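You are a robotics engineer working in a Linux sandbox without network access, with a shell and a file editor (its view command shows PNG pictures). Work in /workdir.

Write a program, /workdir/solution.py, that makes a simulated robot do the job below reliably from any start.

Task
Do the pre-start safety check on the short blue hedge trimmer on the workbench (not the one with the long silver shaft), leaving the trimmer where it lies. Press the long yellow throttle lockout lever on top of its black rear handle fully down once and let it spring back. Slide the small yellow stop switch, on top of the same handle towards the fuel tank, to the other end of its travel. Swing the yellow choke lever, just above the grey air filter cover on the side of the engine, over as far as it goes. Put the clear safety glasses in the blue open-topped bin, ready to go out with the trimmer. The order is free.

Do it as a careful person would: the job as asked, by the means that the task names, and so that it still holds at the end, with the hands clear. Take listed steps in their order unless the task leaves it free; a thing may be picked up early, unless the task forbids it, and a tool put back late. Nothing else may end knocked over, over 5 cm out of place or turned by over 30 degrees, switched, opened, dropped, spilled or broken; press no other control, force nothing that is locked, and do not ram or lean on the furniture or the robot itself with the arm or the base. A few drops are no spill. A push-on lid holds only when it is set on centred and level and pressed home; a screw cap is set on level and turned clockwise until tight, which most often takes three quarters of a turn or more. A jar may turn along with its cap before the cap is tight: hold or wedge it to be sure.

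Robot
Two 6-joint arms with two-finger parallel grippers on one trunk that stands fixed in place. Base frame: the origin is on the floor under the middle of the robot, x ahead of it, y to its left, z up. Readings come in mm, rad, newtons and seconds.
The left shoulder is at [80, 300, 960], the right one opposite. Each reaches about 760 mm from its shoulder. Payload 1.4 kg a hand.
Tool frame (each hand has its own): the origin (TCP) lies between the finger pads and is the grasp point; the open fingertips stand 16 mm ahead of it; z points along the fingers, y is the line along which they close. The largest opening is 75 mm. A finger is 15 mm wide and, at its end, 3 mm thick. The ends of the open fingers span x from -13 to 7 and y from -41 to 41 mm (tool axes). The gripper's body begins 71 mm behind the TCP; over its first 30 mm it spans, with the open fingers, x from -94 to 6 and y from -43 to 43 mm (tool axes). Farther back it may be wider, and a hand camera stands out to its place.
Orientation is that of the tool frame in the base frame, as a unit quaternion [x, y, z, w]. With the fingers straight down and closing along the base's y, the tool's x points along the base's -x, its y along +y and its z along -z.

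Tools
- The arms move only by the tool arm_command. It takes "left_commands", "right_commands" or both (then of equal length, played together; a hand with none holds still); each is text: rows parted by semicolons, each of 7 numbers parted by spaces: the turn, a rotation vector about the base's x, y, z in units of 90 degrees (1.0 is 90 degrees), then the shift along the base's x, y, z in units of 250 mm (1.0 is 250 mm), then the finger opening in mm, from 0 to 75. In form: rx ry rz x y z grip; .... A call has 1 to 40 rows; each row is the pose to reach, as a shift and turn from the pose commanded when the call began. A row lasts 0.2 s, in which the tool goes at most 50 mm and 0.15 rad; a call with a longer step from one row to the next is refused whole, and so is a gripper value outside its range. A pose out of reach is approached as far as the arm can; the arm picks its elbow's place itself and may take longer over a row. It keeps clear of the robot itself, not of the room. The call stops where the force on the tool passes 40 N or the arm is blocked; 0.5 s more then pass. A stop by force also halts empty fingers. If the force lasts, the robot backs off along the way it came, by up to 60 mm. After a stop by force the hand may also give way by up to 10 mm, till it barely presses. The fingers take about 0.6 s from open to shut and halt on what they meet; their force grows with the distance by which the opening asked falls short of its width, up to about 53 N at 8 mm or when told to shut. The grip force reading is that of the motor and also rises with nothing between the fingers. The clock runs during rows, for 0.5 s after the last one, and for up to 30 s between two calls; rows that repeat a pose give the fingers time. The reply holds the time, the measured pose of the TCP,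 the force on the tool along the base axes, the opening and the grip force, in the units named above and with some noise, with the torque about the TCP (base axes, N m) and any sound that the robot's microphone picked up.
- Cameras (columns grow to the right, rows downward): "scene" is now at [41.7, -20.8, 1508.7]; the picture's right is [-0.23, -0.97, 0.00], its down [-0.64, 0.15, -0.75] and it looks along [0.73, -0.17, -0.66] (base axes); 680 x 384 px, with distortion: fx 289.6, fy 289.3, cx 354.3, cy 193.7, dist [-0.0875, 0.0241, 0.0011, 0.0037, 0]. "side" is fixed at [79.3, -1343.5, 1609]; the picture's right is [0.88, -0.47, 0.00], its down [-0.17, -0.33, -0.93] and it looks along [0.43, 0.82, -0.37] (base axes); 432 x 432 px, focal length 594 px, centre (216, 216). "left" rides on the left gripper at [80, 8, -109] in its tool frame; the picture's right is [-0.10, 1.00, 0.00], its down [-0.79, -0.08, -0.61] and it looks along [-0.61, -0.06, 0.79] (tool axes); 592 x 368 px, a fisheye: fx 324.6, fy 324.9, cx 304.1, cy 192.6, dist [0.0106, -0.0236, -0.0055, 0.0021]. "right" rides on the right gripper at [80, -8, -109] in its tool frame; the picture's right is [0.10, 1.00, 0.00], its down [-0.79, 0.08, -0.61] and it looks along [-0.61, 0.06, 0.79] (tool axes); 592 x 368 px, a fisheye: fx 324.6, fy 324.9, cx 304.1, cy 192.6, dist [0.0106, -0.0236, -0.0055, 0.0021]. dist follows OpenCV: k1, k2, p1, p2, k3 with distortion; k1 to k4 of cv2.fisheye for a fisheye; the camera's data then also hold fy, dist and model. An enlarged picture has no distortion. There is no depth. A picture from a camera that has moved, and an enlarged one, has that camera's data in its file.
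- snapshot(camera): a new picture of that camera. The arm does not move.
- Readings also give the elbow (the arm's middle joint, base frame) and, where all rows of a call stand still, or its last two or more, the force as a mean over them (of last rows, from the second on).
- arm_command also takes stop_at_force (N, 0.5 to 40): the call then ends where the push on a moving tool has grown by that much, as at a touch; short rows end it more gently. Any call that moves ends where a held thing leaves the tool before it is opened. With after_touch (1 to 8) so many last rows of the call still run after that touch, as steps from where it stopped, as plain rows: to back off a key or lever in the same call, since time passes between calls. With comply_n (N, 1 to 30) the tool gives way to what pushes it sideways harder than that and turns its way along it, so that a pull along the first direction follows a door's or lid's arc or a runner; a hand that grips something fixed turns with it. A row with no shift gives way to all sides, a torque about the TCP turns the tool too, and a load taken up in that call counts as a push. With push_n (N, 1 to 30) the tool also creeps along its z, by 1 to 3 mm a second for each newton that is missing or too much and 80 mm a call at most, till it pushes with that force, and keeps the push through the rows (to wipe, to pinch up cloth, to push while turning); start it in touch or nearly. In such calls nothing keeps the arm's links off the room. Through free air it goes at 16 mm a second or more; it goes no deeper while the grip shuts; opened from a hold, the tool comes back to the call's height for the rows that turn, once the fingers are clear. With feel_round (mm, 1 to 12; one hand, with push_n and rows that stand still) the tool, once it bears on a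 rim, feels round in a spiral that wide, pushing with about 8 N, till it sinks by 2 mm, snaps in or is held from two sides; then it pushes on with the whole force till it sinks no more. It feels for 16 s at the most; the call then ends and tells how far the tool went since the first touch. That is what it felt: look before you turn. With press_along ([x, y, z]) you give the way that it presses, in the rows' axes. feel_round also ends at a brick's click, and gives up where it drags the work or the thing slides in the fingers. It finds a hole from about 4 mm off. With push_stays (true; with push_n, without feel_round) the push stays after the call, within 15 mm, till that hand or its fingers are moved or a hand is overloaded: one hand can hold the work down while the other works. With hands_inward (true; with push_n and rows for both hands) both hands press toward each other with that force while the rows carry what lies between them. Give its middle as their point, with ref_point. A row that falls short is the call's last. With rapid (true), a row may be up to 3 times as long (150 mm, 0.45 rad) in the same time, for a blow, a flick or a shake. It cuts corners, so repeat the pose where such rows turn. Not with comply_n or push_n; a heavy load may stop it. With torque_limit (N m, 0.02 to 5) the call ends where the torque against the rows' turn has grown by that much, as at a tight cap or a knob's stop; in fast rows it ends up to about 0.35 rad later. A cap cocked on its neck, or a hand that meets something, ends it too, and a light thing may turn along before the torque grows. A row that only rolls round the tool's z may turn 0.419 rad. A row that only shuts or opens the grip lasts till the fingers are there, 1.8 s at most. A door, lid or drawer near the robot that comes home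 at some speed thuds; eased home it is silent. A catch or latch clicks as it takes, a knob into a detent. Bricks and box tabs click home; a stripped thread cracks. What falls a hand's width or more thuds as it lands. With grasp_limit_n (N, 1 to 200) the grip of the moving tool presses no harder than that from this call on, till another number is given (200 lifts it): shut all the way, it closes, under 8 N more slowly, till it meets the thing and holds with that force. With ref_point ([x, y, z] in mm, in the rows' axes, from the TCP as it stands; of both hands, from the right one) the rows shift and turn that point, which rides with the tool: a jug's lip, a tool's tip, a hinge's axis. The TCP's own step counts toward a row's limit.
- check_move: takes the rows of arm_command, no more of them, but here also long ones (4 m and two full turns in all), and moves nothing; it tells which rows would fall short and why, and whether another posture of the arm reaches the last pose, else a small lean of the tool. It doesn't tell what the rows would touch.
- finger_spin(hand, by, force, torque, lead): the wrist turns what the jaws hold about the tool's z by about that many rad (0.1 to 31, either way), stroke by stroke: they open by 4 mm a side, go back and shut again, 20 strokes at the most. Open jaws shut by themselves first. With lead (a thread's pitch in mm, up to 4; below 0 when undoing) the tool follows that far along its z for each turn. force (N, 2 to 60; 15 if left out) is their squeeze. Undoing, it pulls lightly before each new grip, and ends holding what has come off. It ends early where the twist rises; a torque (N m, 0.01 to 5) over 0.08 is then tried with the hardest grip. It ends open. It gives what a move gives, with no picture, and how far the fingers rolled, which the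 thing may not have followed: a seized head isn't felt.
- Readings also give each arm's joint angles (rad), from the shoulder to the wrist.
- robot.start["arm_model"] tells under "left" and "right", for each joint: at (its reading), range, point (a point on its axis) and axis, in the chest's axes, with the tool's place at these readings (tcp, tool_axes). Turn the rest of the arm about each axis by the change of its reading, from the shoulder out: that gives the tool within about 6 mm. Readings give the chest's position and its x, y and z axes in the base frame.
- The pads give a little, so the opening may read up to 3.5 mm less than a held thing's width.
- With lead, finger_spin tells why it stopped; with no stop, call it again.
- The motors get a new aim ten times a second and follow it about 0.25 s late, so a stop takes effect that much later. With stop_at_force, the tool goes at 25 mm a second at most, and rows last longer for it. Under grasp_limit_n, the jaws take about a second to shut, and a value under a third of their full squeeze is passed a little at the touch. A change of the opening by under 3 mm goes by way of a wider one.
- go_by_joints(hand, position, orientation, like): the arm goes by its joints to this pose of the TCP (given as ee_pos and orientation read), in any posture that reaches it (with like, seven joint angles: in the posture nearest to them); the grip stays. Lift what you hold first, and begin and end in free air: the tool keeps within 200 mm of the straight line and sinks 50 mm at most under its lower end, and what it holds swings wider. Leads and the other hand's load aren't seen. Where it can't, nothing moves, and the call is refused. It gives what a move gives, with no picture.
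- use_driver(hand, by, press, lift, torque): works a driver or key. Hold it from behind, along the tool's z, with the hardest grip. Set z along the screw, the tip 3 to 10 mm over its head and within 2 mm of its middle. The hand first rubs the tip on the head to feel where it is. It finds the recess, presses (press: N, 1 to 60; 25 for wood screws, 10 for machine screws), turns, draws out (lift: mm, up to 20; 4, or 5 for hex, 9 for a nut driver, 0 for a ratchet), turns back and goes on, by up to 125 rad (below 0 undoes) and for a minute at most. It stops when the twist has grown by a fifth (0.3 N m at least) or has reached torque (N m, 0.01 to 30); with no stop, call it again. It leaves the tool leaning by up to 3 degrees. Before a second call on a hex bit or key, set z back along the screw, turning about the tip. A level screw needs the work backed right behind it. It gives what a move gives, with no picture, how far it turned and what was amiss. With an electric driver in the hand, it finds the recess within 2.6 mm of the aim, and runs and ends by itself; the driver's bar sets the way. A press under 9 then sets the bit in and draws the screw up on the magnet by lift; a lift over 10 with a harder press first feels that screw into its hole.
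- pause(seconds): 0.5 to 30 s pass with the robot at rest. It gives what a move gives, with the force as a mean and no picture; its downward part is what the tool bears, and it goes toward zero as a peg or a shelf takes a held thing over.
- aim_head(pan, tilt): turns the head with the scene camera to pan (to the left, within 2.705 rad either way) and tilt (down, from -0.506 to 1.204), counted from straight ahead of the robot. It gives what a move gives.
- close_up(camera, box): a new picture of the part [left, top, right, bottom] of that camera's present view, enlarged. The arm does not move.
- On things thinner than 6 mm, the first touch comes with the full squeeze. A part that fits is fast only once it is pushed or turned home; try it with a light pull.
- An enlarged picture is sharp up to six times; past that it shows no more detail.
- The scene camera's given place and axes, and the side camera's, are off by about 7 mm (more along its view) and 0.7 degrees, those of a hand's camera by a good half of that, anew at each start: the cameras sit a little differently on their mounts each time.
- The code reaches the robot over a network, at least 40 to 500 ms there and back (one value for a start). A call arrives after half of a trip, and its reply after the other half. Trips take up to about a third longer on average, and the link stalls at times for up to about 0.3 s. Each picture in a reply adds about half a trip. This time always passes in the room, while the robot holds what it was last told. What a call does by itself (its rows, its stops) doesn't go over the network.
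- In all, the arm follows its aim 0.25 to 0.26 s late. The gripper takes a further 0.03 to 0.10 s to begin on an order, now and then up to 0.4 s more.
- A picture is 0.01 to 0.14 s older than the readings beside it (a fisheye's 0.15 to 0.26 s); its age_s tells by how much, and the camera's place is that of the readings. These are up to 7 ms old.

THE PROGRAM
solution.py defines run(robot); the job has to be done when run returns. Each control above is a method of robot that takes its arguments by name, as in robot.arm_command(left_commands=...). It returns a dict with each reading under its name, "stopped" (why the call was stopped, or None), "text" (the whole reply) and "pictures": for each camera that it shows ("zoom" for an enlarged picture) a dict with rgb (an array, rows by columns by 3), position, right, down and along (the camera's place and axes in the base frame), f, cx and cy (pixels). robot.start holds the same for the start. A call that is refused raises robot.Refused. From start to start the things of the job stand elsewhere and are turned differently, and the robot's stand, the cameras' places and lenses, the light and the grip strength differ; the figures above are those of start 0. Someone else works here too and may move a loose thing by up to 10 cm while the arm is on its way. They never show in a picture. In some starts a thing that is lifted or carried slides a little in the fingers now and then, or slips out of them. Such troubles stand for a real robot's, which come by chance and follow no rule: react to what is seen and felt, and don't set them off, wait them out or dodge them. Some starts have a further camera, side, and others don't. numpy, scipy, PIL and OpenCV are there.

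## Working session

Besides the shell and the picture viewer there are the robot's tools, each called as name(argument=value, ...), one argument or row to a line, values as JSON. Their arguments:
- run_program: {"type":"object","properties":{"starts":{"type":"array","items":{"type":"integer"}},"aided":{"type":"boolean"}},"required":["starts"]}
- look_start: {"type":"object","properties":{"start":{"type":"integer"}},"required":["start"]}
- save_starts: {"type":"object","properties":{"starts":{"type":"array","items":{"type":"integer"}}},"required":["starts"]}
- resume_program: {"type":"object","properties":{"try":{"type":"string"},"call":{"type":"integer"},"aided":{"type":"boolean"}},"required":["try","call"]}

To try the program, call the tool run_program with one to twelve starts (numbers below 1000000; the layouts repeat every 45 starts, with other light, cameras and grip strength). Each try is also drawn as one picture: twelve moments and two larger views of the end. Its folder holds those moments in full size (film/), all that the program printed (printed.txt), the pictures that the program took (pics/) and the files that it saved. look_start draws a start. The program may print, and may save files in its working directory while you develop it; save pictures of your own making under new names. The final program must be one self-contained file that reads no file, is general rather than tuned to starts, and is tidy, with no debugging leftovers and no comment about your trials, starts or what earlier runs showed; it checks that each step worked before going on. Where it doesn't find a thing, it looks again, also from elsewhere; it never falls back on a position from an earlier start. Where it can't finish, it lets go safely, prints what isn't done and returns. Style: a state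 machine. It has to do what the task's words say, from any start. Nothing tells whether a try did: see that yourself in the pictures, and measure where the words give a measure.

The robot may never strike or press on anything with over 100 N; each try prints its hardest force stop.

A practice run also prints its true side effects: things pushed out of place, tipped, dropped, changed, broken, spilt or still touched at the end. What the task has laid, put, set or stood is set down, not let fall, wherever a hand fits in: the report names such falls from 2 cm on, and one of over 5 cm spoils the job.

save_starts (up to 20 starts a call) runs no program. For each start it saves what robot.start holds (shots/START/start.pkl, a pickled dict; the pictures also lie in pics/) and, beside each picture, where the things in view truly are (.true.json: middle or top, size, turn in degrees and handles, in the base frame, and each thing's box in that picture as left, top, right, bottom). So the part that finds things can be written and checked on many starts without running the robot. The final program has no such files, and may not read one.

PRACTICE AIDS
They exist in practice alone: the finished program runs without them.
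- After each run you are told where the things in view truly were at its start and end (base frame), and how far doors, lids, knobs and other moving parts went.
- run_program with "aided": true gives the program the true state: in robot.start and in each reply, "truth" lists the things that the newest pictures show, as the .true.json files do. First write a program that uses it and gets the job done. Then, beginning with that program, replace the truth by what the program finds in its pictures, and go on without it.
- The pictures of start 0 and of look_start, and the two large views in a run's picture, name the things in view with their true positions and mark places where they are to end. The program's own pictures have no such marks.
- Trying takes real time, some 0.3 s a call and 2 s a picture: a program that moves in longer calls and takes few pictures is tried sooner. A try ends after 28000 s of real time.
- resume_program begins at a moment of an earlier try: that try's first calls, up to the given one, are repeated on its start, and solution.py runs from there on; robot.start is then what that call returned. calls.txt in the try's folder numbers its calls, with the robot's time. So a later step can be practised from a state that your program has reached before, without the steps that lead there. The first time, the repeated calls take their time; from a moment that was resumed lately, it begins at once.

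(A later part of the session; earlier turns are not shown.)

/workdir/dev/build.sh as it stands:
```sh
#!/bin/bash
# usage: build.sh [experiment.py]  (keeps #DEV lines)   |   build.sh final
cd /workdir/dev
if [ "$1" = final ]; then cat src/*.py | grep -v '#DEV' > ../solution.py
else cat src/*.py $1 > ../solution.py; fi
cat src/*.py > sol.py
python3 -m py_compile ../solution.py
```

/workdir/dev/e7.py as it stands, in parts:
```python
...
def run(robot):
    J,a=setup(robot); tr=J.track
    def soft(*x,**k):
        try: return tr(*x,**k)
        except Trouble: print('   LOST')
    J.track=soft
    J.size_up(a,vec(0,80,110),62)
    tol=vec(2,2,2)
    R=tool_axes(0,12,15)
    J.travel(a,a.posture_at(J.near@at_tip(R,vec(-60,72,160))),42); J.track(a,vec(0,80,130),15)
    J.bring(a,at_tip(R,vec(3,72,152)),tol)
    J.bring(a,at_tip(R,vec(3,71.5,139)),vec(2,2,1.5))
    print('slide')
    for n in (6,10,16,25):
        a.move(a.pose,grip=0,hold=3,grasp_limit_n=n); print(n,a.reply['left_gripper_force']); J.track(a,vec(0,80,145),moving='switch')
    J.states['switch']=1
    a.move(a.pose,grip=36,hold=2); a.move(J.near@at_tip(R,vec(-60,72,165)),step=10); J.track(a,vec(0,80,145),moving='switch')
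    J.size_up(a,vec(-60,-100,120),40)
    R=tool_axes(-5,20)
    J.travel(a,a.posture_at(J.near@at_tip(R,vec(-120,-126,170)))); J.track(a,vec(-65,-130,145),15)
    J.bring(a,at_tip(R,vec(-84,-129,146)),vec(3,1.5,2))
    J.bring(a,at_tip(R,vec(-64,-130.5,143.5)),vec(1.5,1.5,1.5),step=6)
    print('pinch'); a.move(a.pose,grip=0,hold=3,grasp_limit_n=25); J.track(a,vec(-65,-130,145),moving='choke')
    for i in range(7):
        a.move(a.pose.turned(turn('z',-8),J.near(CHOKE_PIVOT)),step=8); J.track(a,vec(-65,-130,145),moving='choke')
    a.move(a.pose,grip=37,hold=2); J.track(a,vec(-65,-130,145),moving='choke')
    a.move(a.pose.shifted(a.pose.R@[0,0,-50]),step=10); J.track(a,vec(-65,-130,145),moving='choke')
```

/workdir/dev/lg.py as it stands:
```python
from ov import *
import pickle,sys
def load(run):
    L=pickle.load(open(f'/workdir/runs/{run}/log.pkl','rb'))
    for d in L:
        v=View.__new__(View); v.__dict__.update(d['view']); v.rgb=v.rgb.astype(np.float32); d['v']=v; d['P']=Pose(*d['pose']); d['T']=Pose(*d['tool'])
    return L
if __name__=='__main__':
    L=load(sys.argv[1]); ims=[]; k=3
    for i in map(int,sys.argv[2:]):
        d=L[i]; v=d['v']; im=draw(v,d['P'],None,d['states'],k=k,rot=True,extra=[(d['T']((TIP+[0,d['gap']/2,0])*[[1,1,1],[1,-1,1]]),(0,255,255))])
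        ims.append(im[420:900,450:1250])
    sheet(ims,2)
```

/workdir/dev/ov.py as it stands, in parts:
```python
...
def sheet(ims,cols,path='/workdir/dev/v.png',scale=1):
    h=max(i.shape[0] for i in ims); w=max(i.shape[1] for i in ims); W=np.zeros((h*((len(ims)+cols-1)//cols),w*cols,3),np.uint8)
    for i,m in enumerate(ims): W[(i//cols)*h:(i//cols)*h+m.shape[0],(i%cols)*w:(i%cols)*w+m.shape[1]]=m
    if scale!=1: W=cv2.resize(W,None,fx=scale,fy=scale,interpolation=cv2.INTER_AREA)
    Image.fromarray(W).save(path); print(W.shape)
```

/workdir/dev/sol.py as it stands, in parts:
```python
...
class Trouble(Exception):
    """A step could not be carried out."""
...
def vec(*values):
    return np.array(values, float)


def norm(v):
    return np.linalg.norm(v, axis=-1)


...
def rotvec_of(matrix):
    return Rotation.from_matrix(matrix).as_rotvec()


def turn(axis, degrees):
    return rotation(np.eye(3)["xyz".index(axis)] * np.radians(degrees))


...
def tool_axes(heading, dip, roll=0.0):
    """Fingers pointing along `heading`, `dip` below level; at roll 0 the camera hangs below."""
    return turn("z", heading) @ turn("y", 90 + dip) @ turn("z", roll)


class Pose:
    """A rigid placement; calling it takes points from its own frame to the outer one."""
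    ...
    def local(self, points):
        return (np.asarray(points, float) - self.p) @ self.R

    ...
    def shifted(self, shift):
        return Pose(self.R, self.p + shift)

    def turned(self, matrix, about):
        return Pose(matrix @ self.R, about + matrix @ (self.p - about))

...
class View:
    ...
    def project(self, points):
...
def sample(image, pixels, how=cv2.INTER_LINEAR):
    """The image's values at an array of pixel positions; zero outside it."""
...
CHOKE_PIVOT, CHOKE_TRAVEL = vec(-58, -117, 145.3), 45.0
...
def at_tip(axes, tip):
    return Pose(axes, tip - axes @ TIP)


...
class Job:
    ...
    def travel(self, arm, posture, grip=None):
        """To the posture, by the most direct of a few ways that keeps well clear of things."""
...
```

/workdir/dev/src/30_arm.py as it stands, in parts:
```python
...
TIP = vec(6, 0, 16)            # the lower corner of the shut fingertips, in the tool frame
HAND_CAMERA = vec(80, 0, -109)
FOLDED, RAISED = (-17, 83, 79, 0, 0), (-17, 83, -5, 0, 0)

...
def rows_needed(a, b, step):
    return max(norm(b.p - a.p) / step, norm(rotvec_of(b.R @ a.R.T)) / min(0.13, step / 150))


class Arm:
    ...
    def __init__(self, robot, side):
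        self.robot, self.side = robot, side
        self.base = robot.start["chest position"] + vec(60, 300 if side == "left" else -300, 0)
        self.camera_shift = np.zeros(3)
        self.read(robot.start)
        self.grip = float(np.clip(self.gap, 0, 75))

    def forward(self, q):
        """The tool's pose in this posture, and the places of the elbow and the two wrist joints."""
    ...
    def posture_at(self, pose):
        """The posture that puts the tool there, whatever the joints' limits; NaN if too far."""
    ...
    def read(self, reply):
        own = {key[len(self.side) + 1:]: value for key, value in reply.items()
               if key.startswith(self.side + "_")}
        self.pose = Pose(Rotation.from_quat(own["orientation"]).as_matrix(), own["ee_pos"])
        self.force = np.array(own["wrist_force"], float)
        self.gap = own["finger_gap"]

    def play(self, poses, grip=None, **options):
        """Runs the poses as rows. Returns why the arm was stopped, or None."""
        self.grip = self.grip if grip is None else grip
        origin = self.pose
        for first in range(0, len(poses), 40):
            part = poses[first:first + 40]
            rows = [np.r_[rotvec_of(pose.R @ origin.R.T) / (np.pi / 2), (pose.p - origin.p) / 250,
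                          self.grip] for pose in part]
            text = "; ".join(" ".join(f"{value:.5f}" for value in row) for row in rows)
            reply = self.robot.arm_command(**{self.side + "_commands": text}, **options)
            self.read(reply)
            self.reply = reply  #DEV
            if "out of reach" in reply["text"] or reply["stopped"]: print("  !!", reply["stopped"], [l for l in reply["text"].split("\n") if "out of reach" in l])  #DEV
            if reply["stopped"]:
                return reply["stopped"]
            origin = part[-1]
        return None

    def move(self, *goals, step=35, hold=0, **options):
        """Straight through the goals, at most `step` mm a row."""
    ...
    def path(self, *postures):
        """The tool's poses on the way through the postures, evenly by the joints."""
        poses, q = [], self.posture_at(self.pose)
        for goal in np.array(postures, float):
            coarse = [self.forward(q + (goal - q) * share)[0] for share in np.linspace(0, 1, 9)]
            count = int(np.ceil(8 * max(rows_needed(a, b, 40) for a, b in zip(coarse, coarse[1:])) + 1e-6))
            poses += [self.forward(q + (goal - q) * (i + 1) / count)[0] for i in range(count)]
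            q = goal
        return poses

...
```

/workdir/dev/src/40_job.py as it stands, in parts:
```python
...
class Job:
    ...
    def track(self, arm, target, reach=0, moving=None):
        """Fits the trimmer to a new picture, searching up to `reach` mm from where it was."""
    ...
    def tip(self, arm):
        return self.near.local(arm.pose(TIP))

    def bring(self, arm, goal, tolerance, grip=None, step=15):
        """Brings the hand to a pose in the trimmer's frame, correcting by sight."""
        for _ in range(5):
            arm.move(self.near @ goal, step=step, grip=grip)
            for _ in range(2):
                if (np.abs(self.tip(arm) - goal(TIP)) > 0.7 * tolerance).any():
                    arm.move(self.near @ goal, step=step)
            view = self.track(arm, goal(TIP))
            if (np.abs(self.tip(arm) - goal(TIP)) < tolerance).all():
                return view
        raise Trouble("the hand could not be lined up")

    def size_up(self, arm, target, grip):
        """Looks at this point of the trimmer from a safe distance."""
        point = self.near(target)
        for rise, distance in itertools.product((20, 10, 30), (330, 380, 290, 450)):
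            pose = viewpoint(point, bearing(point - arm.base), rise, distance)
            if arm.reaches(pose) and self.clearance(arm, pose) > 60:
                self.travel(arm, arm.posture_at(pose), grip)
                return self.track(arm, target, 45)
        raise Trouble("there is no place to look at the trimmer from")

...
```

run_program(
  starts=[2,5],
)

```text
start 2: the program ran to its end; ended at 90 s after 50 calls; force stops 0; side effects: trimmer lockout was not taken as far as it goes; trimmer choke was not taken as far as it goes; picture: runs/019_start2/film.png
truly, at the start (base frame, mm): short hedge trimmer throttle lockout lever middle [690.0, 310.0, 1046.0], turned to -0.0 degrees (shut 0.0, open 9.0); short hedge trimmer stop switch middle [690.0, 251.0, 1065.0], slid to -0.0 (shut 0.0, open 11.0); short hedge trimmer choke lever middle [628.0, 39.0, 1065.0], turned to 0.0 degrees (shut 0.0, open 45.0); safety glasses middle [541.0, -123.0, 941.0], turned 93.0 degrees; parts bin middle [599.0, -405.0, 982.0], turned -40.0 degrees; safety glasses left temple middle [510.0, -130.0, 947.0], turned to -0.0 degrees (shut 0.0, open 88.0); safety glasses right temple middle [517.0, -120.0, 947.0], turned to -0.0 degrees (shut 0.0, open 88.0); short hedge trimmer throttle trigger middle [690.0, 272.0, 1012.0], turned to -0.0 degrees (shut 0.0, open 22.0); short hedge trimmer primer bulb middle [632.0, 98.0, 995.0], slid to -0.0 (shut 0.0, open 6.0); short hedge trimmer filter cover knob middle [586.0, 45.0, 1023.0], turned to 0.0 degrees (shut 0.0, open 90.0); short hedge trimmer air filter cover middle [601.0, 45.0, 1024.0], turned to 0.0 degrees (shut 0.0, open 100.0); short hedge trimmer fuel cap middle [690.0, 170.0, 1062.0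], turned -90.0 degrees; short hedge trimmer starter handle middle [645.0, 135.0, 1123.0], slid to -0.0 (shut 0.0, open 450.0); short hedge trimmer spark plug boot middle [655.0, -30.0, 1036.0], turned to -0.0 degrees (shut 0.0, open 38.0); short hedge trimmer middle [692.0, 126.0, 1024.0], turned -90.0 degrees
truly, at the end (base frame, mm): short hedge trimmer throttle lockout lever middle [690.0, 310.0, 1046.0], turned to -0.0 degrees (shut 0.0, open 9.0); short hedge trimmer stop switch middle [690.0, 251.0, 1065.0], slid to -0.0 (shut 0.0, open 11.0); short hedge trimmer choke lever middle [628.0, 39.0, 1065.0], turned to 0.0 degrees (shut 0.0, open 45.0); safety glasses middle [541.0, -123.0, 941.0], turned 93.0 degrees; parts bin middle [599.0, -405.0, 982.0], turned -40.0 degrees
truly, parts that move: short hedge trimmer throttle lockout lever turns from 0 (shut) to 9 (open) degrees: -0 at the start, -0 to -0 on the way, -0 at the end; short hedge trimmer stop switch slides from 0 (shut) to 11 (open) mm: -0 at the start, -0 to -0 on the way, -0 at the end; short hedge trimmer choke lever turns from 0 (shut) to 45 (open) degrees: 0 at the start, 0 to 0 on the way, 0 at the end; safety glasses left temple turns from 0 (shut) to 88 (open) degrees: -0 at the start, -0 to -0 on the way, -0 at the end; safety glasses right temple turns from 0 (shut) to 88 (open) degrees: -0 at the start, -0 to -0 on the way, -0 at the end; short hedge trimmer throttle trigger turns from 0 (shut) to 22 (open) degrees: -0 at the start, -0 to -0 on the way, -0 at the end; short hedge trimmer primer bulb slides from 0 (shut) to 6 (open) mm: -0 at the start, -0 to -0 on the way, -0 at the end; short hedge trimmer filter cover knob turns from 0 (shut) to 90 (open) degrees: 0 at the start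, 0 to 0 on the way, 0 at the end
left (80, 30, 100, -20, 20, 0) half band [0.15 0.85 0.41 0.44 0.32 0.29] sd [0.08 0.11 0.13 0.2  0.17 0.14]
left (80, 0, 125, 20, -10, 60) half band [0.22 0.45 0.36 0.38 0.37 0.28] sd [0.1  0.1  0.11 0.12 0.18 0.13]
right (-80, 30, 100, -20, 20, 0) half band [0.21 0.84 0.39 0.35 0.41 0.27] sd [0.07 0.12 0.16 0.18 0.09 0.14]
right (-80, 0, 125, 20, -10, 60) half band [0.2  0.47 0.43 0.37 0.3  0.35] sd [0.18 0.14 0.23 0.27 0.25 0.2 ]

start 5: the program ran to its end; ended at 76 s after 50 calls; force stops 0; side effects: trimmer lockout was not taken as far as it goes; trimmer choke was not taken as far as it goes; picture: runs/019_start5/film.png
truly, at the start (base frame, mm): short hedge trimmer throttle lockout lever middle [590.0, 172.0, 1046.0], turned to -0.0 degrees (shut 0.0, open 9.0); short hedge trimmer stop switch middle [590.0, 113.0, 1065.0], slid to -0.0 (shut 0.0, open 11.0); short hedge trimmer choke lever middle [528.0, -99.0, 1065.0], turned to 0.0 degrees (shut 0.0, open 45.0); safety glasses middle [410.0, -226.0, 941.0], turned -67.0 degrees; parts bin middle [545.0, -572.0, 982.0], turned -12.0 degrees; safety glasses right temple middle [433.0, -221.0, 947.0], turned to -0.0 degrees (shut 0.0, open 88.0); safety glasses left temple middle [436.0, -210.0, 947.0], turned to -0.0 degrees (shut 0.0, open 88.0); short hedge trimmer throttle trigger middle [590.0, 134.0, 1012.0], turned to -0.0 degrees (shut 0.0, open 22.0); short hedge trimmer spark plug boot middle [555.0, -168.0, 1036.0], turned to -0.0 degrees (shut 0.0, open 38.0); short hedge trimmer filter cover knob middle [486.0, -93.0, 1023.0], turned to 0.0 degrees (shut 0.0, open 90.0); short hedge trimmer air filter cover middle [501.0, -93.0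, 1024.0], turned to 0.0 degrees (shut 0.0, open 100.0); short hedge trimmer primer bulb middle [532.0, -40.0, 995.0], slid to -0.0 (shut 0.0, open 6.0); short hedge trimmer fuel cap middle [590.0, 32.0, 1062.0], turned -90.0 degrees; short hedge trimmer middle [592.0, -12.0, 1024.0], turned -90.0 degrees
truly, at the end (base frame, mm): short hedge trimmer throttle lockout lever middle [590.0, 172.0, 1046.0], turned to -0.0 degrees (shut 0.0, open 9.0); short hedge trimmer stop switch middle [590.0, 113.0, 1065.0], slid to -0.0 (shut 0.0, open 11.0); short hedge trimmer choke lever middle [528.0, -99.0, 1065.0], turned to 0.0 degrees (shut 0.0, open 45.0); safety glasses middle [410.0, -226.0, 941.0], turned -67.0 degrees; parts bin middle [545.0, -572.0, 982.0], turned -12.0 degrees
truly, parts that move: short hedge trimmer throttle lockout lever turns from 0 (shut) to 9 (open) degrees: -0 at the start, -0 to -0 on the way, -0 at the end; short hedge trimmer stop switch slides from 0 (shut) to 11 (open) mm: -0 at the start, -0 to -0 on the way, -0 at the end; short hedge trimmer choke lever turns from 0 (shut) to 45 (open) degrees: 0 at the start, 0 to 0 on the way, 0 at the end; safety glasses right temple turns from 0 (shut) to 88 (open) degrees: -0 at the start, -0 to -0 on the way, -0 at the end; safety glasses left temple turns from 0 (shut) to 88 (open) degrees: -0 at the start, -0 to -0 on the way, -0 at the end; short hedge trimmer throttle trigger turns from 0 (shut) to 22 (open) degrees: -0 at the start, -0 to -0 on the way, -0 at the end; short hedge trimmer spark plug boot turns from 0 (shut) to 38 (open) degrees: -0 at the start, -0 to -0 on the way, -0 at the end; short hedge trimmer filter cover knob turns from 0 (shut) to 90 (open) degrees: 0 at the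 start, 0 to 0 on the way, 0 at the end
left (80, 30, 100, -20, 20, 0) half band [0.12 0.8  0.51 0.57 0.33 0.24] sd [0.06 0.09 0.17 0.2  0.22 0.1 ]
left (80, 0, 125, 20, -10, 60) half band [0.17 0.46 0.5  0.52 0.36 0.29] sd [0.12 0.11 0.18 0.17 0.15 0.13]
right (-80, 30, 100, -20, 20, 0) half band [0.2  0.86 0.43 0.44 0.2  0.36] sd [0.08 0.07 0.11 0.27 0.19 0.1 ]
right (-80, 0, 125, 20, -10, 60) half band [0.17 0.45 0.44 0.5  0.33 0.41] sd [0.14 0.12 0.12 0.15 0.21 0.17]
```

```bash
cd /workdir/dev && python3 - <<'E'
import re
s=open('src/30_arm.py').read()
s=s.replace('''FOLDED, RAISED =''','''PLAY = vec(0.13, 0.4, 0.32, 0.32, 0.24, 0.2)    # how far each joint trails its aim through friction
FOLDED, RAISED =''')
s=s.replace("min(0.13, step / 150)","min(0.115, step / 150)")
s=s.replace("rows_needed(a, b, 40)","rows_needed(a, b, 38)")
s=s.replace('''        self.camera_shift = np.zeros(3)
''','''        self.camera_shift = np.zeros(3)
        self.lead = np.zeros(6)
''')
s=s.replace('''    def play(self, poses, grip=None, **options):
        """Runs the poses as rows. Returns why the arm was stopped, or None."""
        self.grip = self.grip if grip is None else grip
        origin = self.pose
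''','''    def lead_on(self, poses):
        """The poses with each joint led a little in the way that it turns, to make up for friction."""
        aims, first, q = [], self.lead, self.posture_at(self.pose)
        for pose in poses:
            q, before = self.posture_at(pose), q
            if np.isfinite(q - before).all():
                self.lead = np.clip(self.lead + 4 * (q - before), -PLAY, PLAY)
                pose = self.forward(q + self.lead - first)[0]
            aims.append(pose)
        return aims

    def play(self, poses, grip=None, **options):
        """Runs the poses as rows. Returns why the arm was stopped, or None."""
        self.grip = self.grip if grip is None else grip
        origin, poses = self.pose, self.lead_on(poses)
''')
open('src/30_arm.py','w').write(s)
s=open('src/40_job.py').read()
a=s.index('    def bring('); b=s.index('    def size_up(')
s=s[:a]+'''    def bring(self, arm, goal, tolerance, grip=None, step=15):
        """Brings the hand to a pose in the trimmer's frame, correcting by sight."""
        def error():
            return goal(TIP) - self.tip(arm)

        strain = np.zeros(3)
        for attempt in range(15):
            before = norm(error())
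            arm.move(self.near @ goal, step=step, grip=grip)
            strain = strain + error() if norm(error()) > 0.7 * before else np.zeros(3)
            print("   err", error().round(1))  #DEV
            if norm(strain) > 14:
                arm.move(arm.pose.shifted(-self.near.R @ strain))
                break
            if attempt % 3 == 2 or (np.abs(error()) < 0.8 * tolerance).all():
                view = self.track(arm, goal(TIP))
                if (np.abs(error()) < tolerance).all():
                    return view
        raise Trouble("the hand could not be lined up")

'''+s[b:]
open('src/40_job.py','w').write(s)
s=open('e7.py').read()
a=s.index("    J.size_up(a,vec(0,80,110),62)"); b=s.index("    J.size_up(a,vec(-60,-100,120),40)")
s=s[:a]+s[b:]
s=s.replace("J.size_up(a,vec(-60,-100,120),40)","J.size_up(a,vec(-60,-100,120),37)")
s=s.replace("vec(-120,-126,170)","vec(-120,-126,180)").replace("vec(-84,-129,146)),vec(3,1.5,2)","vec(-72,-130.5,156)),vec(3,1.5,2.5)").replace("vec(-64,-130.5,143.5)),vec(1.5,1.5,1.5)","vec(-65,-130.5,144.5)),vec(2,2,1.5)")
open('e7.py','w').write(s)
E
./build.sh e7.py
```

```text
(no output)
```

run_program(
  starts=[2],
  aided=true,
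)

```text
start 2: the program crashed; ended at 24 s after 16 calls; force stops 0; side effects: trimmer is still touched; trimmer lockout was not taken as far as it goes; trimmer choke was not taken as far as it goes; picture: runs/020_start2/film.png
truly, at the start (base frame, mm): short hedge trimmer throttle lockout lever middle [690.0, 310.0, 1046.0], turned to -0.0 degrees (shut 0.0, open 9.0); short hedge trimmer stop switch middle [690.0, 251.0, 1065.0], slid to -0.0 (shut 0.0, open 11.0); short hedge trimmer choke lever middle [628.0, 39.0, 1065.0], turned to 0.0 degrees (shut 0.0, open 45.0); safety glasses middle [541.0, -123.0, 941.0], turned 93.0 degrees; parts bin middle [599.0, -405.0, 982.0], turned -40.0 degrees; safety glasses left temple middle [510.0, -130.0, 947.0], turned to -0.0 degrees (shut 0.0, open 88.0); safety glasses right temple middle [517.0, -120.0, 947.0], turned to -0.0 degrees (shut 0.0, open 88.0); short hedge trimmer throttle trigger middle [690.0, 272.0, 1012.0], turned to -0.0 degrees (shut 0.0, open 22.0); short hedge trimmer primer bulb middle [632.0, 98.0, 995.0], slid to -0.0 (shut 0.0, open 6.0); short hedge trimmer filter cover knob middle [586.0, 45.0, 1023.0], turned to 0.0 degrees (shut 0.0, open 90.0); short hedge trimmer air filter cover middle [601.0, 45.0, 1024.0], turned to 0.0 degrees (shut 0.0, open 100.0); short hedge trimmer fuel cap middle [690.0, 170.0, 1062.0], turned -90.0 degrees; short hedge trimmer starter handle middle [645.0, 135.0, 1123.0], slid to -0.0 (shut 0.0, open 450.0); short hedge trimmer spark plug boot middle [655.0, -30.0, 1036.0], turned to -0.0 degrees (shut 0.0, open 38.0); short hedge trimmer middle [692.0, 126.0, 1024.0], turned -90.0 degrees
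truly, at the end (base frame, mm): short hedge trimmer throttle lockout lever middle [690.0, 310.0, 1046.0], turned to -0.0 degrees (shut 0.0, open 9.0); short hedge trimmer stop switch middle [690.0, 251.0, 1065.0], slid to -0.0 (shut 0.0, open 11.0); short hedge trimmer choke lever middle [628.0, 39.0, 1065.0], turned to 0.0 degrees (shut 0.0, open 45.0); safety glasses middle [541.0, -123.0, 941.0], turned 93.0 degrees; parts bin middle [599.0, -405.0, 982.0], turned -40.0 degrees; short hedge trimmer air filter cover middle [601.0, 45.0, 1024.0], turned to 0.0 degrees (shut 0.0, open 100.0); short hedge trimmer filter cover knob middle [586.0, 45.0, 1023.0], turned to 0.0 degrees (shut 0.0, open 90.0); short hedge trimmer spark plug boot middle [655.0, -30.0, 1036.0], turned to -0.0 degrees (shut 0.0, open 38.0); short hedge trimmer middle [692.0, 126.0, 1024.0], turned -90.0 degrees; short hedge trimmer primer bulb middle [632.0, 98.0, 995.0], slid to -0.0 (shut 0.0, open 6.0); short hedge trimmer starter handle middle [645.0, 135.0, 1123.0], slid to -0.0 (shut 0.0, open 450.0); short hedge trimmer fuel cap middle [690.0, 170.0, 1062.0], turned -90.0 degrees; safety glasses left temple middle [510.0, -130.0, 947.0], turned to -0.0 degrees (shut 0.0, open 88.0); safety glasses right temple middle [517.0, -120.0, 947.0], turned to -0.0 degrees (shut 0.0, open 88.0); short hedge trimmer throttle trigger middle [690.0, 272.0, 1012.0], turned to -0.0 degrees (shut 0.0, open 22.0)
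truly, parts that move: short hedge trimmer throttle lockout lever turns from 0 (shut) to 9 (open) degrees: -0 at the start, -0 to -0 on the way, -0 at the end; short hedge trimmer stop switch slides from 0 (shut) to 11 (open) mm: -0 at the start, -0 to -0 on the way, -0 at the end; short hedge trimmer choke lever turns from 0 (shut) to 45 (open) degrees: 0 at the start, 0 to 0 on the way, 0 at the end; safety glasses left temple turns from 0 (shut) to 88 (open) degrees: -0 at the start, -0 to -0 on the way, -0 at the end; safety glasses right temple turns from 0 (shut) to 88 (open) degrees: -0 at the start, -0 to -0 on the way, -0 at the end; short hedge trimmer throttle trigger turns from 0 (shut) to 22 (open) degrees: -0 at the start, -0 to -0 on the way, -0 at the end; short hedge trimmer primer bulb slides from 0 (shut) to 6 (open) mm: -0 at the start, -0 to -0 on the way, -0 at the end; short hedge trimmer filter cover knob turns from 0 (shut) to 90 (open) degrees: 0 at the start, 0 to 0 on the way, 0 at the end
shift left [-2.8  3.5  4. ]
 L0 w=93/103 s6 j=14.2/3.5 tip=[-223.4  -39.1  211.7] h=-21 dip=40 gap=37.0 -0.0 -0.0 0.0
 L1 w=64/71 s3 j=6.4/1.0 tip=[-126.3 -129.1  183.6] h=-6 dip=19 gap=37.0 -0.0 -0.0 0.0
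   err [0.1 0.7 2. ]
   err [0.3 0.2 1.4]
 L2 w=36/38 s1 j=5.1/0.4 tip=[ -75.3 -134.7  153.2] h=-5 dip=21 gap=37.0 -0.0 -0.0 0.0
   err [3.  3.9 2.7]
 L3 w=36/38 s1 j=1.1/0.6 tip=[ -75.5 -135.2  152.7] h=-5 dip=21 gap=37.0 -0.0 -0.0 0.0
   err [2.8 4.3 3. ]
   err [2.7 4.1 3.4]
Traceback (most recent call last):
  File "solution.py", line 746, in run
    J.bring(a,at_tip(R,vec(-72,-130.5,156)),vec(3,1.5,2.5))
    ~~~~~~~^^^^^^^^^^^^^^^^^^^^^^^^^^^^^^^^^^^^^^^^^^^^^^^^
  File "solution.py", line 707, in bring
    raise Trouble("the hand could not be lined up")
<run_path>.Trouble: the hand could not be lined up
```

```bash
cd /workdir/dev && cat > t6.py <<'E'
from lg import *
import ba
VS=ba.load()
for e,(R,p) in zip(VS,pickle.load(open('ba.pkl','rb'))[1]): e[1]=Pose(R,p)
sel=[e for e in VS if e[2]!='c3' and e[2][1] in('engine','c_turn','c_near') and e[2][0] in (2,18)]
print([e[2] for e in sel])
k=4; Y=np.arange(-75,-175,-1/k); Z=np.arange(190,125,-1/k); ims=[]
for X in map(float,sys.argv[1:]):
  for v,P,t in [sel[i] for i in (0,1,2,3)]:
    g=np.stack([np.full((len(Z),len(Y)),X),*np.meshgrid(Y,Z)],-1)
    im=sample(v.rgb,v.project(P(g))); im=(255*(im/255)**.7).astype(np.uint8).copy()
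    for y in range(-80,-175,-10): cv2.line(im,(int((-75-y)*k),0),(int((-75-y)*k),999),(0,255,0),1); cv2.putText(im,str(-y),(int((-75-y)*k)-12,10),0,.35,(255,255,255))
    for z in range(130,190,10): cv2.line(im,(0,int((190-z)*k)),(999,int((190-z)*k)),(0,255,0),1); cv2.putText(im,str(z),(0,int((190-z)*k)),0,.35,(255,255,255))
    ims.append(im)
sheet(ims,4)
E
python3 t6.py -62 -66 -70
```

```text
[(2, 'engine'), (2, 'c_near'), (2, 'c_turn'), (18, 'engine'), (18, 'c_near'), (18, 'c_turn')]
(780, 1600, 3)
```

View /workdir/dev/v.png

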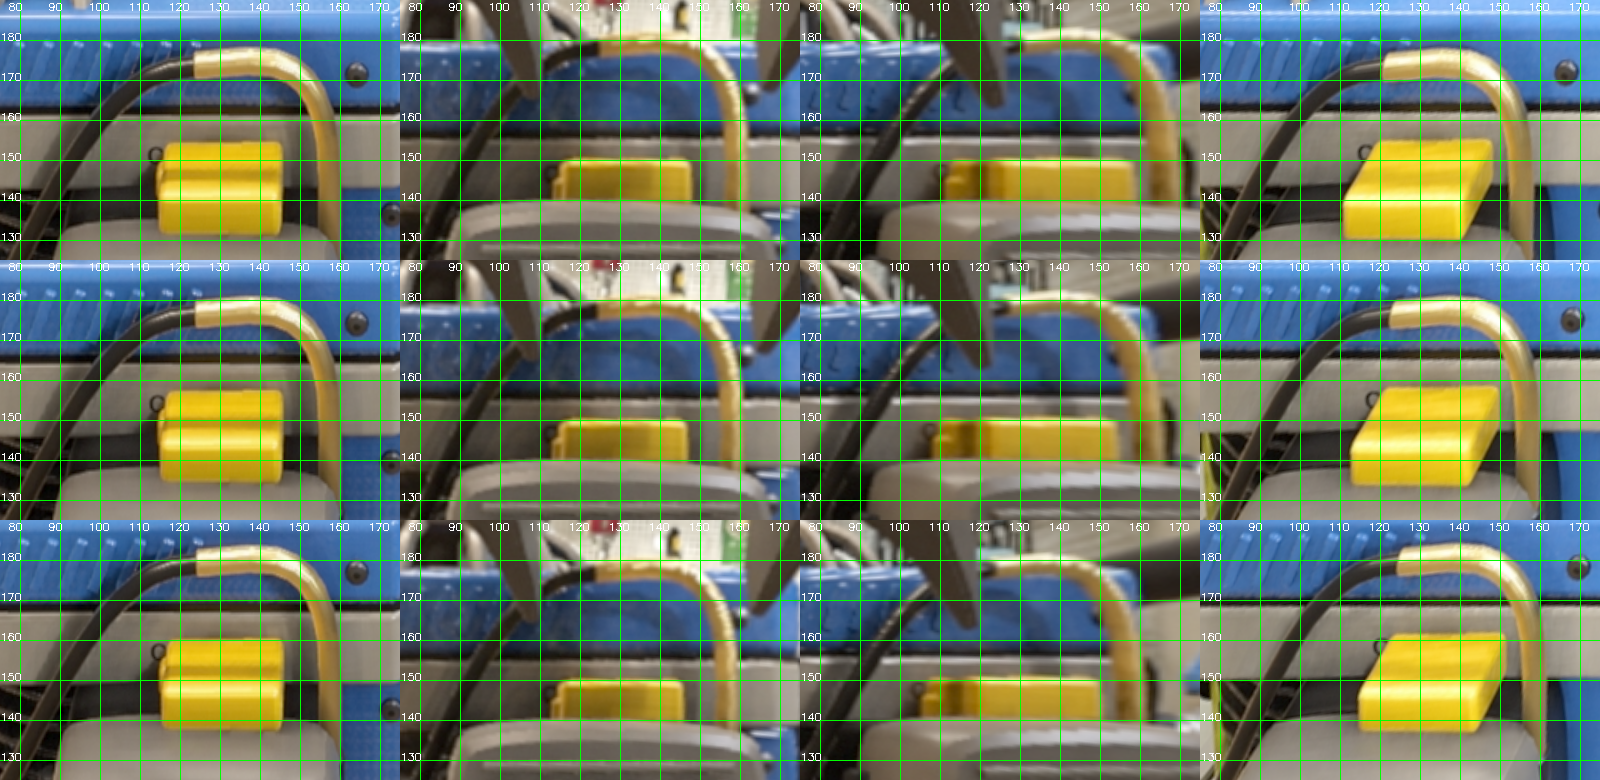

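```bash
cd /workdir/dev && cat > t7.py <<'E'
from lg import *
for run in sys.argv[1:]:
    L=load(run)
    for i,(a,b) in enumerate(zip(L,L[1:])):
        D=b['T'](TIP)-a['T'](TIP)
        if norm(D)<25: continue
        seen=b['P'].local(b['T'](TIP))-a['P'].local(a['T'](TIP))
        print(run,i,'rot',np.degrees(rotvec_of(a['P'].R)).round(1),'turn',np.degrees(norm(rotvec_of(b['T'].R@a['T'].R.T))).round(0),'D',D.round(0),'k0',(seen-D@a['P'].R).round(1),'k1',(seen-D).round(1))
E
python3 t7.py 013_start2 014_start2 015_start2 017_start2 020_start2
```

```text
013_start2 0 rot [ 0.9  0.2 -1.8] turn 19.0 D [130.  42. -29.] k0 [ 0.  -8.5 -0.3] k1 [-1.3 -5.  -0.7]
013_start2 1 rot [ 1.3 -0.5 -1.6] turn 2.0 D [ 54.  12. -32.] k0 [ 0.3 -1.  -0.9] k1 [-0.3 -0.3 -1.7]
013_start2 12 rot [ 1.6 -0.4 -1.1] turn 1.0 D [ -3. -50.  -9.] k0 [-1.8  1.4 -1.6] k1 [-0.9  1.1 -0.2]
013_start2 24 rot [ 1.5  0.1 -1.9] turn 2.0 D [-55.  -1.  26.] k0 [0.4 0.2 0.8] k1 [ 0.4 -1.   0.8]
013_start2 25 rot [ 1.6 -0.4 -1.6] turn 30.0 D [-175. -123.   33.] k0 [-2.9  4.3 -3.2] k1 [0.9 0.3 1.3]
013_start2 26 rot [ 0.7  0.3 -1.6] turn 26.0 D [108. -91. -29.] k0 [ 0.5 -1.5  0.4] k1 [3.1 1.2 2.1]
013_start2 27 rot [ 0.8 -2.1 -1.7] turn 1.0 D [ 34.  -3. -32.] k0 [ 1.  -3.2 -1.1] k1 [-0.2 -2.6 -2.3]
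014_start2 0 rot [ 0.9 -0.1 -1.7] turn 80.0 D [115.  53. -85.] k0 [-0.5 -5.8 -4.9] k1 [-2.2 -3.7 -5.9]
014_start2 1 rot [ 2.9  0.5 -0.5] turn 3.0 D [40.  8. -2.] k0 [-0.1 -0.5  0.4] k1 [-0.1 -0.3  0.4]
014_start2 3 rot [2.6 0.2 0.3] turn 1.0 D [29.  0. -0.] k0 [-1.3 -0.5  0.4] k1 [-1.3 -0.6  0.5]
015_start2 0 rot [ 0.9  0.1 -1.7] turn 79.0 D [115.  48. -88.] k0 [-1.  -6.  -3.9] k1 [-2.3 -3.9 -4.4]
015_start2 1 rot [ 2.7  0.4 -1. ] turn 2.0 D [41. 10. -2.] k0 [ 0.1 -1.8  0.9] k1 [-0.1 -1.2  0.7]
015_start2 2 rot [ 2.3 -0.2 -0.6] turn 1.0 D [30.  1.  0.] k0 [-0.2 -1.3  0.3] k1 [-0.3 -1.   0.1]
015_start2 8 rot [ 1.6 -0.7 -1.3] turn 87.0 D [-70. -77.  58.] k0 [-1.2  3.6 -0.3] k1 [1.4 3.7 2.7]
015_start2 9 rot [ 2.  -0.3 -0.8] turn 1.0 D [ 68.  -5. -18.] k0 [-0.4 -2.9 -0.6] k1 [-0.5 -2.7 -0.8]
017_start2 0 rot [ 0.9  0.2 -1.7] turn 31.0 D [120. -26. -34.] k0 [-2.6 -4.9 -1.2] k1 [-1.7 -1.9 -0.4]
017_start2 1 rot [ 1.6 -1.1 -1.1] turn 2.0 D [ 66.   5. -15.] k0 [-0.3 -4.7 -0.5] k1 [-0.7 -3.8 -2. ]
017_start2 10 rot [ 1.8 -0.1 -1.2] turn 2.0 D [-64.   9.  27.] k0 [0.7 3.5 1. ] k1 [0.5 3.1 0.9]
017_start2 11 rot [ 1.7 -0.5 -1. ] turn 34.0 D [-162. -116.   40.] k0 [-0.9  2.1 -3.3] k1 [1.6 0.6 1.7]
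017_start2 12 rot [ 0.7  0.2 -1.8] turn 24.0 D [ 96. -90. -38.] k0 [-5.7 -1.6 -0.2] k1 [-2.7  1.1  1.3]
017_start2 13 rot [ 1.3 -0.  -1.2] turn 2.0 D [ 39.  -3. -33.] k0 [-1.7 -3.3 -1.2] k1 [-1.7 -3.2 -1.1]
020_start2 0 rot [ 0.7  0.2 -1.9] turn 25.0 D [ 99. -90. -29.] k0 [-5.4 -3.3 -1.1] k1 [-2.3 -0.3  0.4]
020_start2 1 rot [ 1.4  0.7 -1.4] turn 2.0 D [ 54.  -2. -30.] k0 [-2.9 -4.  -1.4] k1 [-2.6 -3.4 -0.7]
```

```bash
cd /workdir/dev && python3 - <<'E'
s=open('e7.py').read()
a=s.index("    J.size_up(a,vec(-60,-100,120),37)")
s=s[:a]+'''    J.size_up(a,vec(-60,-100,120),36)
    R=tool_axes(-3,15)
    J.travel(a,a.posture_at(J.near@at_tip(R,vec(-130,-126,175)))); J.track(a,vec(-65,-130,145),15)
    J.bring(a,at_tip(R,vec(-92,-129,155)),vec(4,3,3))
    J.bring(a,at_tip(R,vec(-81,-129.3,146)),vec(2,1,1.5),step=8)
    J.bring(a,at_tip(R,vec(-68,-129.6,145)),vec(1.5,2,1.5),step=6)
    print('pinch'); a.move(a.pose,grip=0,hold=3,grasp_limit_n=20); J.track(a,vec(-65,-130,145),moving='choke')
    for i in range(8):
        a.move(a.pose.turned(turn('z',-7),J.near(CHOKE_PIVOT)),step=8); print(a.reply['left_wrist_force'],a.reply['left_wrist_torque'],a.reply.get('sound')); J.track(a,vec(-65,-130,145),moving='choke')
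'''
open('e7.py','w').write(s)
E
./build.sh e7.py
```

```text
(no output)
```

run_program(
  starts=[2],
  aided=true,
)

```text
start 2: the program ran to its end; ended at 60 s after 51 calls; force stops 0; side effects: trimmer was pushed out of place; trimmer is still touched; trimmer choke is still touched; trimmer lockout was not taken as far as it goes; trimmer choke was not taken as far as it goes; picture: runs/021_start2/film.png
truly, at the start (base frame, mm): short hedge trimmer throttle lockout lever middle [690.0, 310.0, 1046.0], turned to -0.0 degrees (shut 0.0, open 9.0); short hedge trimmer stop switch middle [690.0, 251.0, 1065.0], slid to -0.0 (shut 0.0, open 11.0); short hedge trimmer choke lever middle [628.0, 39.0, 1065.0], turned to 0.0 degrees (shut 0.0, open 45.0); safety glasses middle [541.0, -123.0, 941.0], turned 93.0 degrees; parts bin middle [599.0, -405.0, 982.0], turned -40.0 degrees; safety glasses left temple middle [510.0, -130.0, 947.0], turned to -0.0 degrees (shut 0.0, open 88.0); safety glasses right temple middle [517.0, -120.0, 947.0], turned to -0.0 degrees (shut 0.0, open 88.0); short hedge trimmer throttle trigger middle [690.0, 272.0, 1012.0], turned to -0.0 degrees (shut 0.0, open 22.0); short hedge trimmer primer bulb middle [632.0, 98.0, 995.0], slid to -0.0 (shut 0.0, open 6.0); short hedge trimmer filter cover knob middle [586.0, 45.0, 1023.0], turned to 0.0 degrees (shut 0.0, open 90.0); short hedge trimmer air filter cover middle [601.0, 45.0, 1024.0], turned to 0.0 degrees (shut 0.0, open 100.0); short hedge trimmer fuel cap middle [690.0, 170.0, 1062.0], turned -90.0 degrees; short hedge trimmer starter handle middle [645.0, 135.0, 1123.0], slid to -0.0 (shut 0.0, open 450.0); short hedge trimmer spark plug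 boot middle [655.0, -30.0, 1036.0], turned to -0.0 degrees (shut 0.0, open 38.0); short hedge trimmer middle [692.0, 126.0, 1024.0], turned -90.0 degrees
truly, at the end (base frame, mm): short hedge trimmer throttle lockout lever middle [821.0, 296.0, 1046.0], turned to -0.0 degrees (shut 0.0, open 9.0); short hedge trimmer stop switch middle [796.0, 243.0, 1065.0], slid to -0.0 (shut 0.0, open 11.0); short hedge trimmer choke lever middle [646.0, 83.0, 1065.0], turned to 25.4 degrees (shut 0.0, open 45.0); safety glasses middle [541.0, -123.0, 941.0], turned 93.0 degrees; parts bin middle [599.0, -405.0, 982.0], turned -40.0 degrees; short hedge trimmer air filter cover middle [627.0, 95.0, 1024.0], turned to 0.0 degrees (shut 0.0, open 100.0); short hedge trimmer filter cover knob middle [614.0, 102.0, 1023.0], turned to 0.0 degrees (shut 0.0, open 90.0); short hedge trimmer primer bulb middle [678.0, 130.0, 995.0], slid to -0.0 (shut 0.0, open 6.0); short hedge trimmer spark plug boot middle [644.0, 4.0, 1036.0], turned to -0.0 degrees (shut 0.0, open 38.0); short hedge trimmer middle [744.0, 129.0, 1024.0], turned -115.0 degrees; short hedge trimmer starter handle middle [706.0, 157.0, 1123.0], slid to -0.0 (shut 0.0, open 450.0); short hedge trimmer fuel cap middle [761.0, 170.0, 1062.0], turned -115.0 degrees; safety glasses left temple middle [510.0, -130.0, 947.0], turned to -0.0 degrees (shut 0.0, open 88.0); safety glasses right temple middle [517.0, -120.0, 947.0], turned to -0.0 degrees (shut 0.0, open 88.0)
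truly, parts that move: short hedge trimmer throttle lockout lever turns from 0 (shut) to 9 (open) degrees: -0 at the start, -0 to -0 on the way, -0 at the end; short hedge trimmer stop switch slides from 0 (shut) to 11 (open) mm: -0 at the start, -0 to -0 on the way, -0 at the end; short hedge trimmer choke lever turns from 0 (shut) to 45 (open) degrees: 0 at the start, 0 to 25.5 on the way, 25.4 at the end; safety glasses left temple turns from 0 (shut) to 88 (open) degrees: -0 at the start, -0 to -0 on the way, -0 at the end; safety glasses right temple turns from 0 (shut) to 88 (open) degrees: -0 at the start, -0 to -0 on the way, -0 at the end; short hedge trimmer throttle trigger turns from 0 (shut) to 22 (open) degrees: -0 at the start, -0 to -0 on the way, -0 at the end; short hedge trimmer primer bulb slides from 0 (shut) to 6 (open) mm: -0 at the start, -0 to -0 on the way, -0 at the end; short hedge trimmer filter cover knob turns from 0 (shut) to 90 (open) degrees: 0 at the start, 0 to 0 on the way, 0 at the end
shift left [-2.8  3.7  4.2]
 L0 w=90/100 s5 j=14.1/3.4 tip=[-224.1  -41.6  216.4] h=-22 dip=39 gap=36.0 -0.0 -0.0 0.0
 L1 w=68/74 s4 j=7.6/1.8 tip=[-136.6 -128.   178.2] h=-4 dip=14 gap=36.0 -0.0 -0.0 0.0
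   err [ 1.2 -0.4  3.2]
   err [-0.2 -0.1 -0.9]
 L2 w=48/57 s2 j=3.9/0.3 tip=[ -93.6 -132.4  155.3] h=-3 dip=15 gap=36.0 -0.0 -0.0 0.0
   err [-1.   2.3 -3.5]
 L3 w=50/57 s2 j=0.4/0.8 tip=[ -91.3 -131.5  158.5] h=-3 dip=15 gap=36.0 -0.0 -0.0 0.0
   err [-0.7 -1.2  4.1]
   err [-0.3  0.5  4.6]
   err [-0.2 -2.3  2.7]
 L4 w=53/62 s2 j=2.4/0.2 tip=[ -90.6 -124.7  151.8] h=-3 dip=15 gap=36.0 -0.0 -0.0 0.0
   err [ 0.6 -0.6 -0.4]
 L5 w=54/61 s2 j=1.3/0.2 tip=[ -92.2 -127.3  154.9] h=-3 dip=15 gap=36.0 -0.0 -0.0 0.0
   err [ 2.6  1.5 -8.9]
   err [-1.4  0.6  2.1]
   err [-1.5  0.6  1.4]
 L6 w=37/44 s1 j=3.1/0.2 tip=[ -80.3 -132.8  145.3] h=-3 dip=15 gap=36.0 -0.0 -0.0 0.0
   err [-0.5 -0.5  3.9]
   err [ 0.9  0.7 -1.8]
   err [ 1.  -0.8  1.2]
 L7 w=46/53 s2 j=0.3/0.1 tip=[ -82.1 -128.5  145.1] h=-3 dip=15 gap=36.0 -0.0 -0.0 0.0
   err [ 0.9 -1.  -5.9]
   err [ 0.1  0.5 -1.5]
   err [ 0.8 -0.1  2.3]
 L8 w=33/38 s1 j=0.3/0.0 tip=[ -69.1 -129.7  142.7] h=-3 dip=15 gap=36.0 -0.0 -0.0 0.0
   err [-0.7  0.2  0.7]
 L9 w=34/38 s1 j=0.4/0.0 tip=[ -67.4 -130.2  144.1] h=-3 dip=15 gap=36.0 -0.0 -0.0 0.0
pinch
 L10 w=30/34 s1 j=0.6/0.0 tip=[ -67.4 -130.   145.9] h=-3 dip=15 gap=29.6 -0.0 -0.0 2.4
[1.6, -3.3, 3.1] [0.01, 0.08, 0.11] None
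 L11 w=30/34 s1 j=0.8/0.2 tip=[ -69.2 -128.9  145.5] h=-9 dip=15 gap=29.7 -0.0 -0.0 8.8
[1.6, -3.0, 2.1] [-0.05, 0.04, 0.12] None
 L12 w=32/36 s1 j=0.6/0.7 tip=[ -70.8 -127.3  145.4] h=-16 dip=15 gap=29.7 -0.0 -0.0 16.0
[-2.0, -2.8, 0.8] [0.19, -0.53, 0.7] None
 L13 w=29/34 s1 j=1.6/0.9 tip=[ -72.5 -126.3  144.1] h=-21 dip=16 gap=29.9 -0.0 -0.0 20.8
[-2.3, -2.2, 0.3] [0.35, -0.5, 0.77] None
 L14 w=28/33 s1 j=7.2/3.8 tip=[ -73.6 -124.9  143.8] h=-24 dip=16 gap=29.7 -0.0 -0.0 22.5
[-11.9, 1.6, -0.3] [0.36, -0.64, 0.82] None
 L15 w=26/30 s1 j=8.1/4.4 tip=[ -74.7 -124.4  143.2] h=-25 dip=17 gap=29.8 -0.0 -0.0 23.9
[-11.9, 2.3, 0.8] [0.37, -0.72, 0.82] None
 L16 w=15/26 s1 j=7.4/1.2 tip=[ -78.5 -122.4  143.4] h=-30 dip=17 gap=29.8 -0.0 -0.0 24.5
   LOST
[-9.7, 3.5, 0.0] [0.24, -0.78, 0.85] None
 L17 w=10/12 s0 j=2.8/0.8 tip=[ -70.4 -111.6  143. ] h=-38 dip=17 gap=29.8 -0.0 -0.0 24.9
   LOST
[-12.1, 4.8, 0.7] [0.13, -0.73, 0.83] None
 L18 w=9/12 s0 j=2.6/0.5 tip=[ -66.3 -102.6  144.1] h=-44 dip=18 gap=29.8 -0.0 -0.0 25.5
   LOST
```

```bash
cd /workdir/dev && python3 lg.py 021_start2 9 12 13 15
```

```text
(960, 1600, 3)
```

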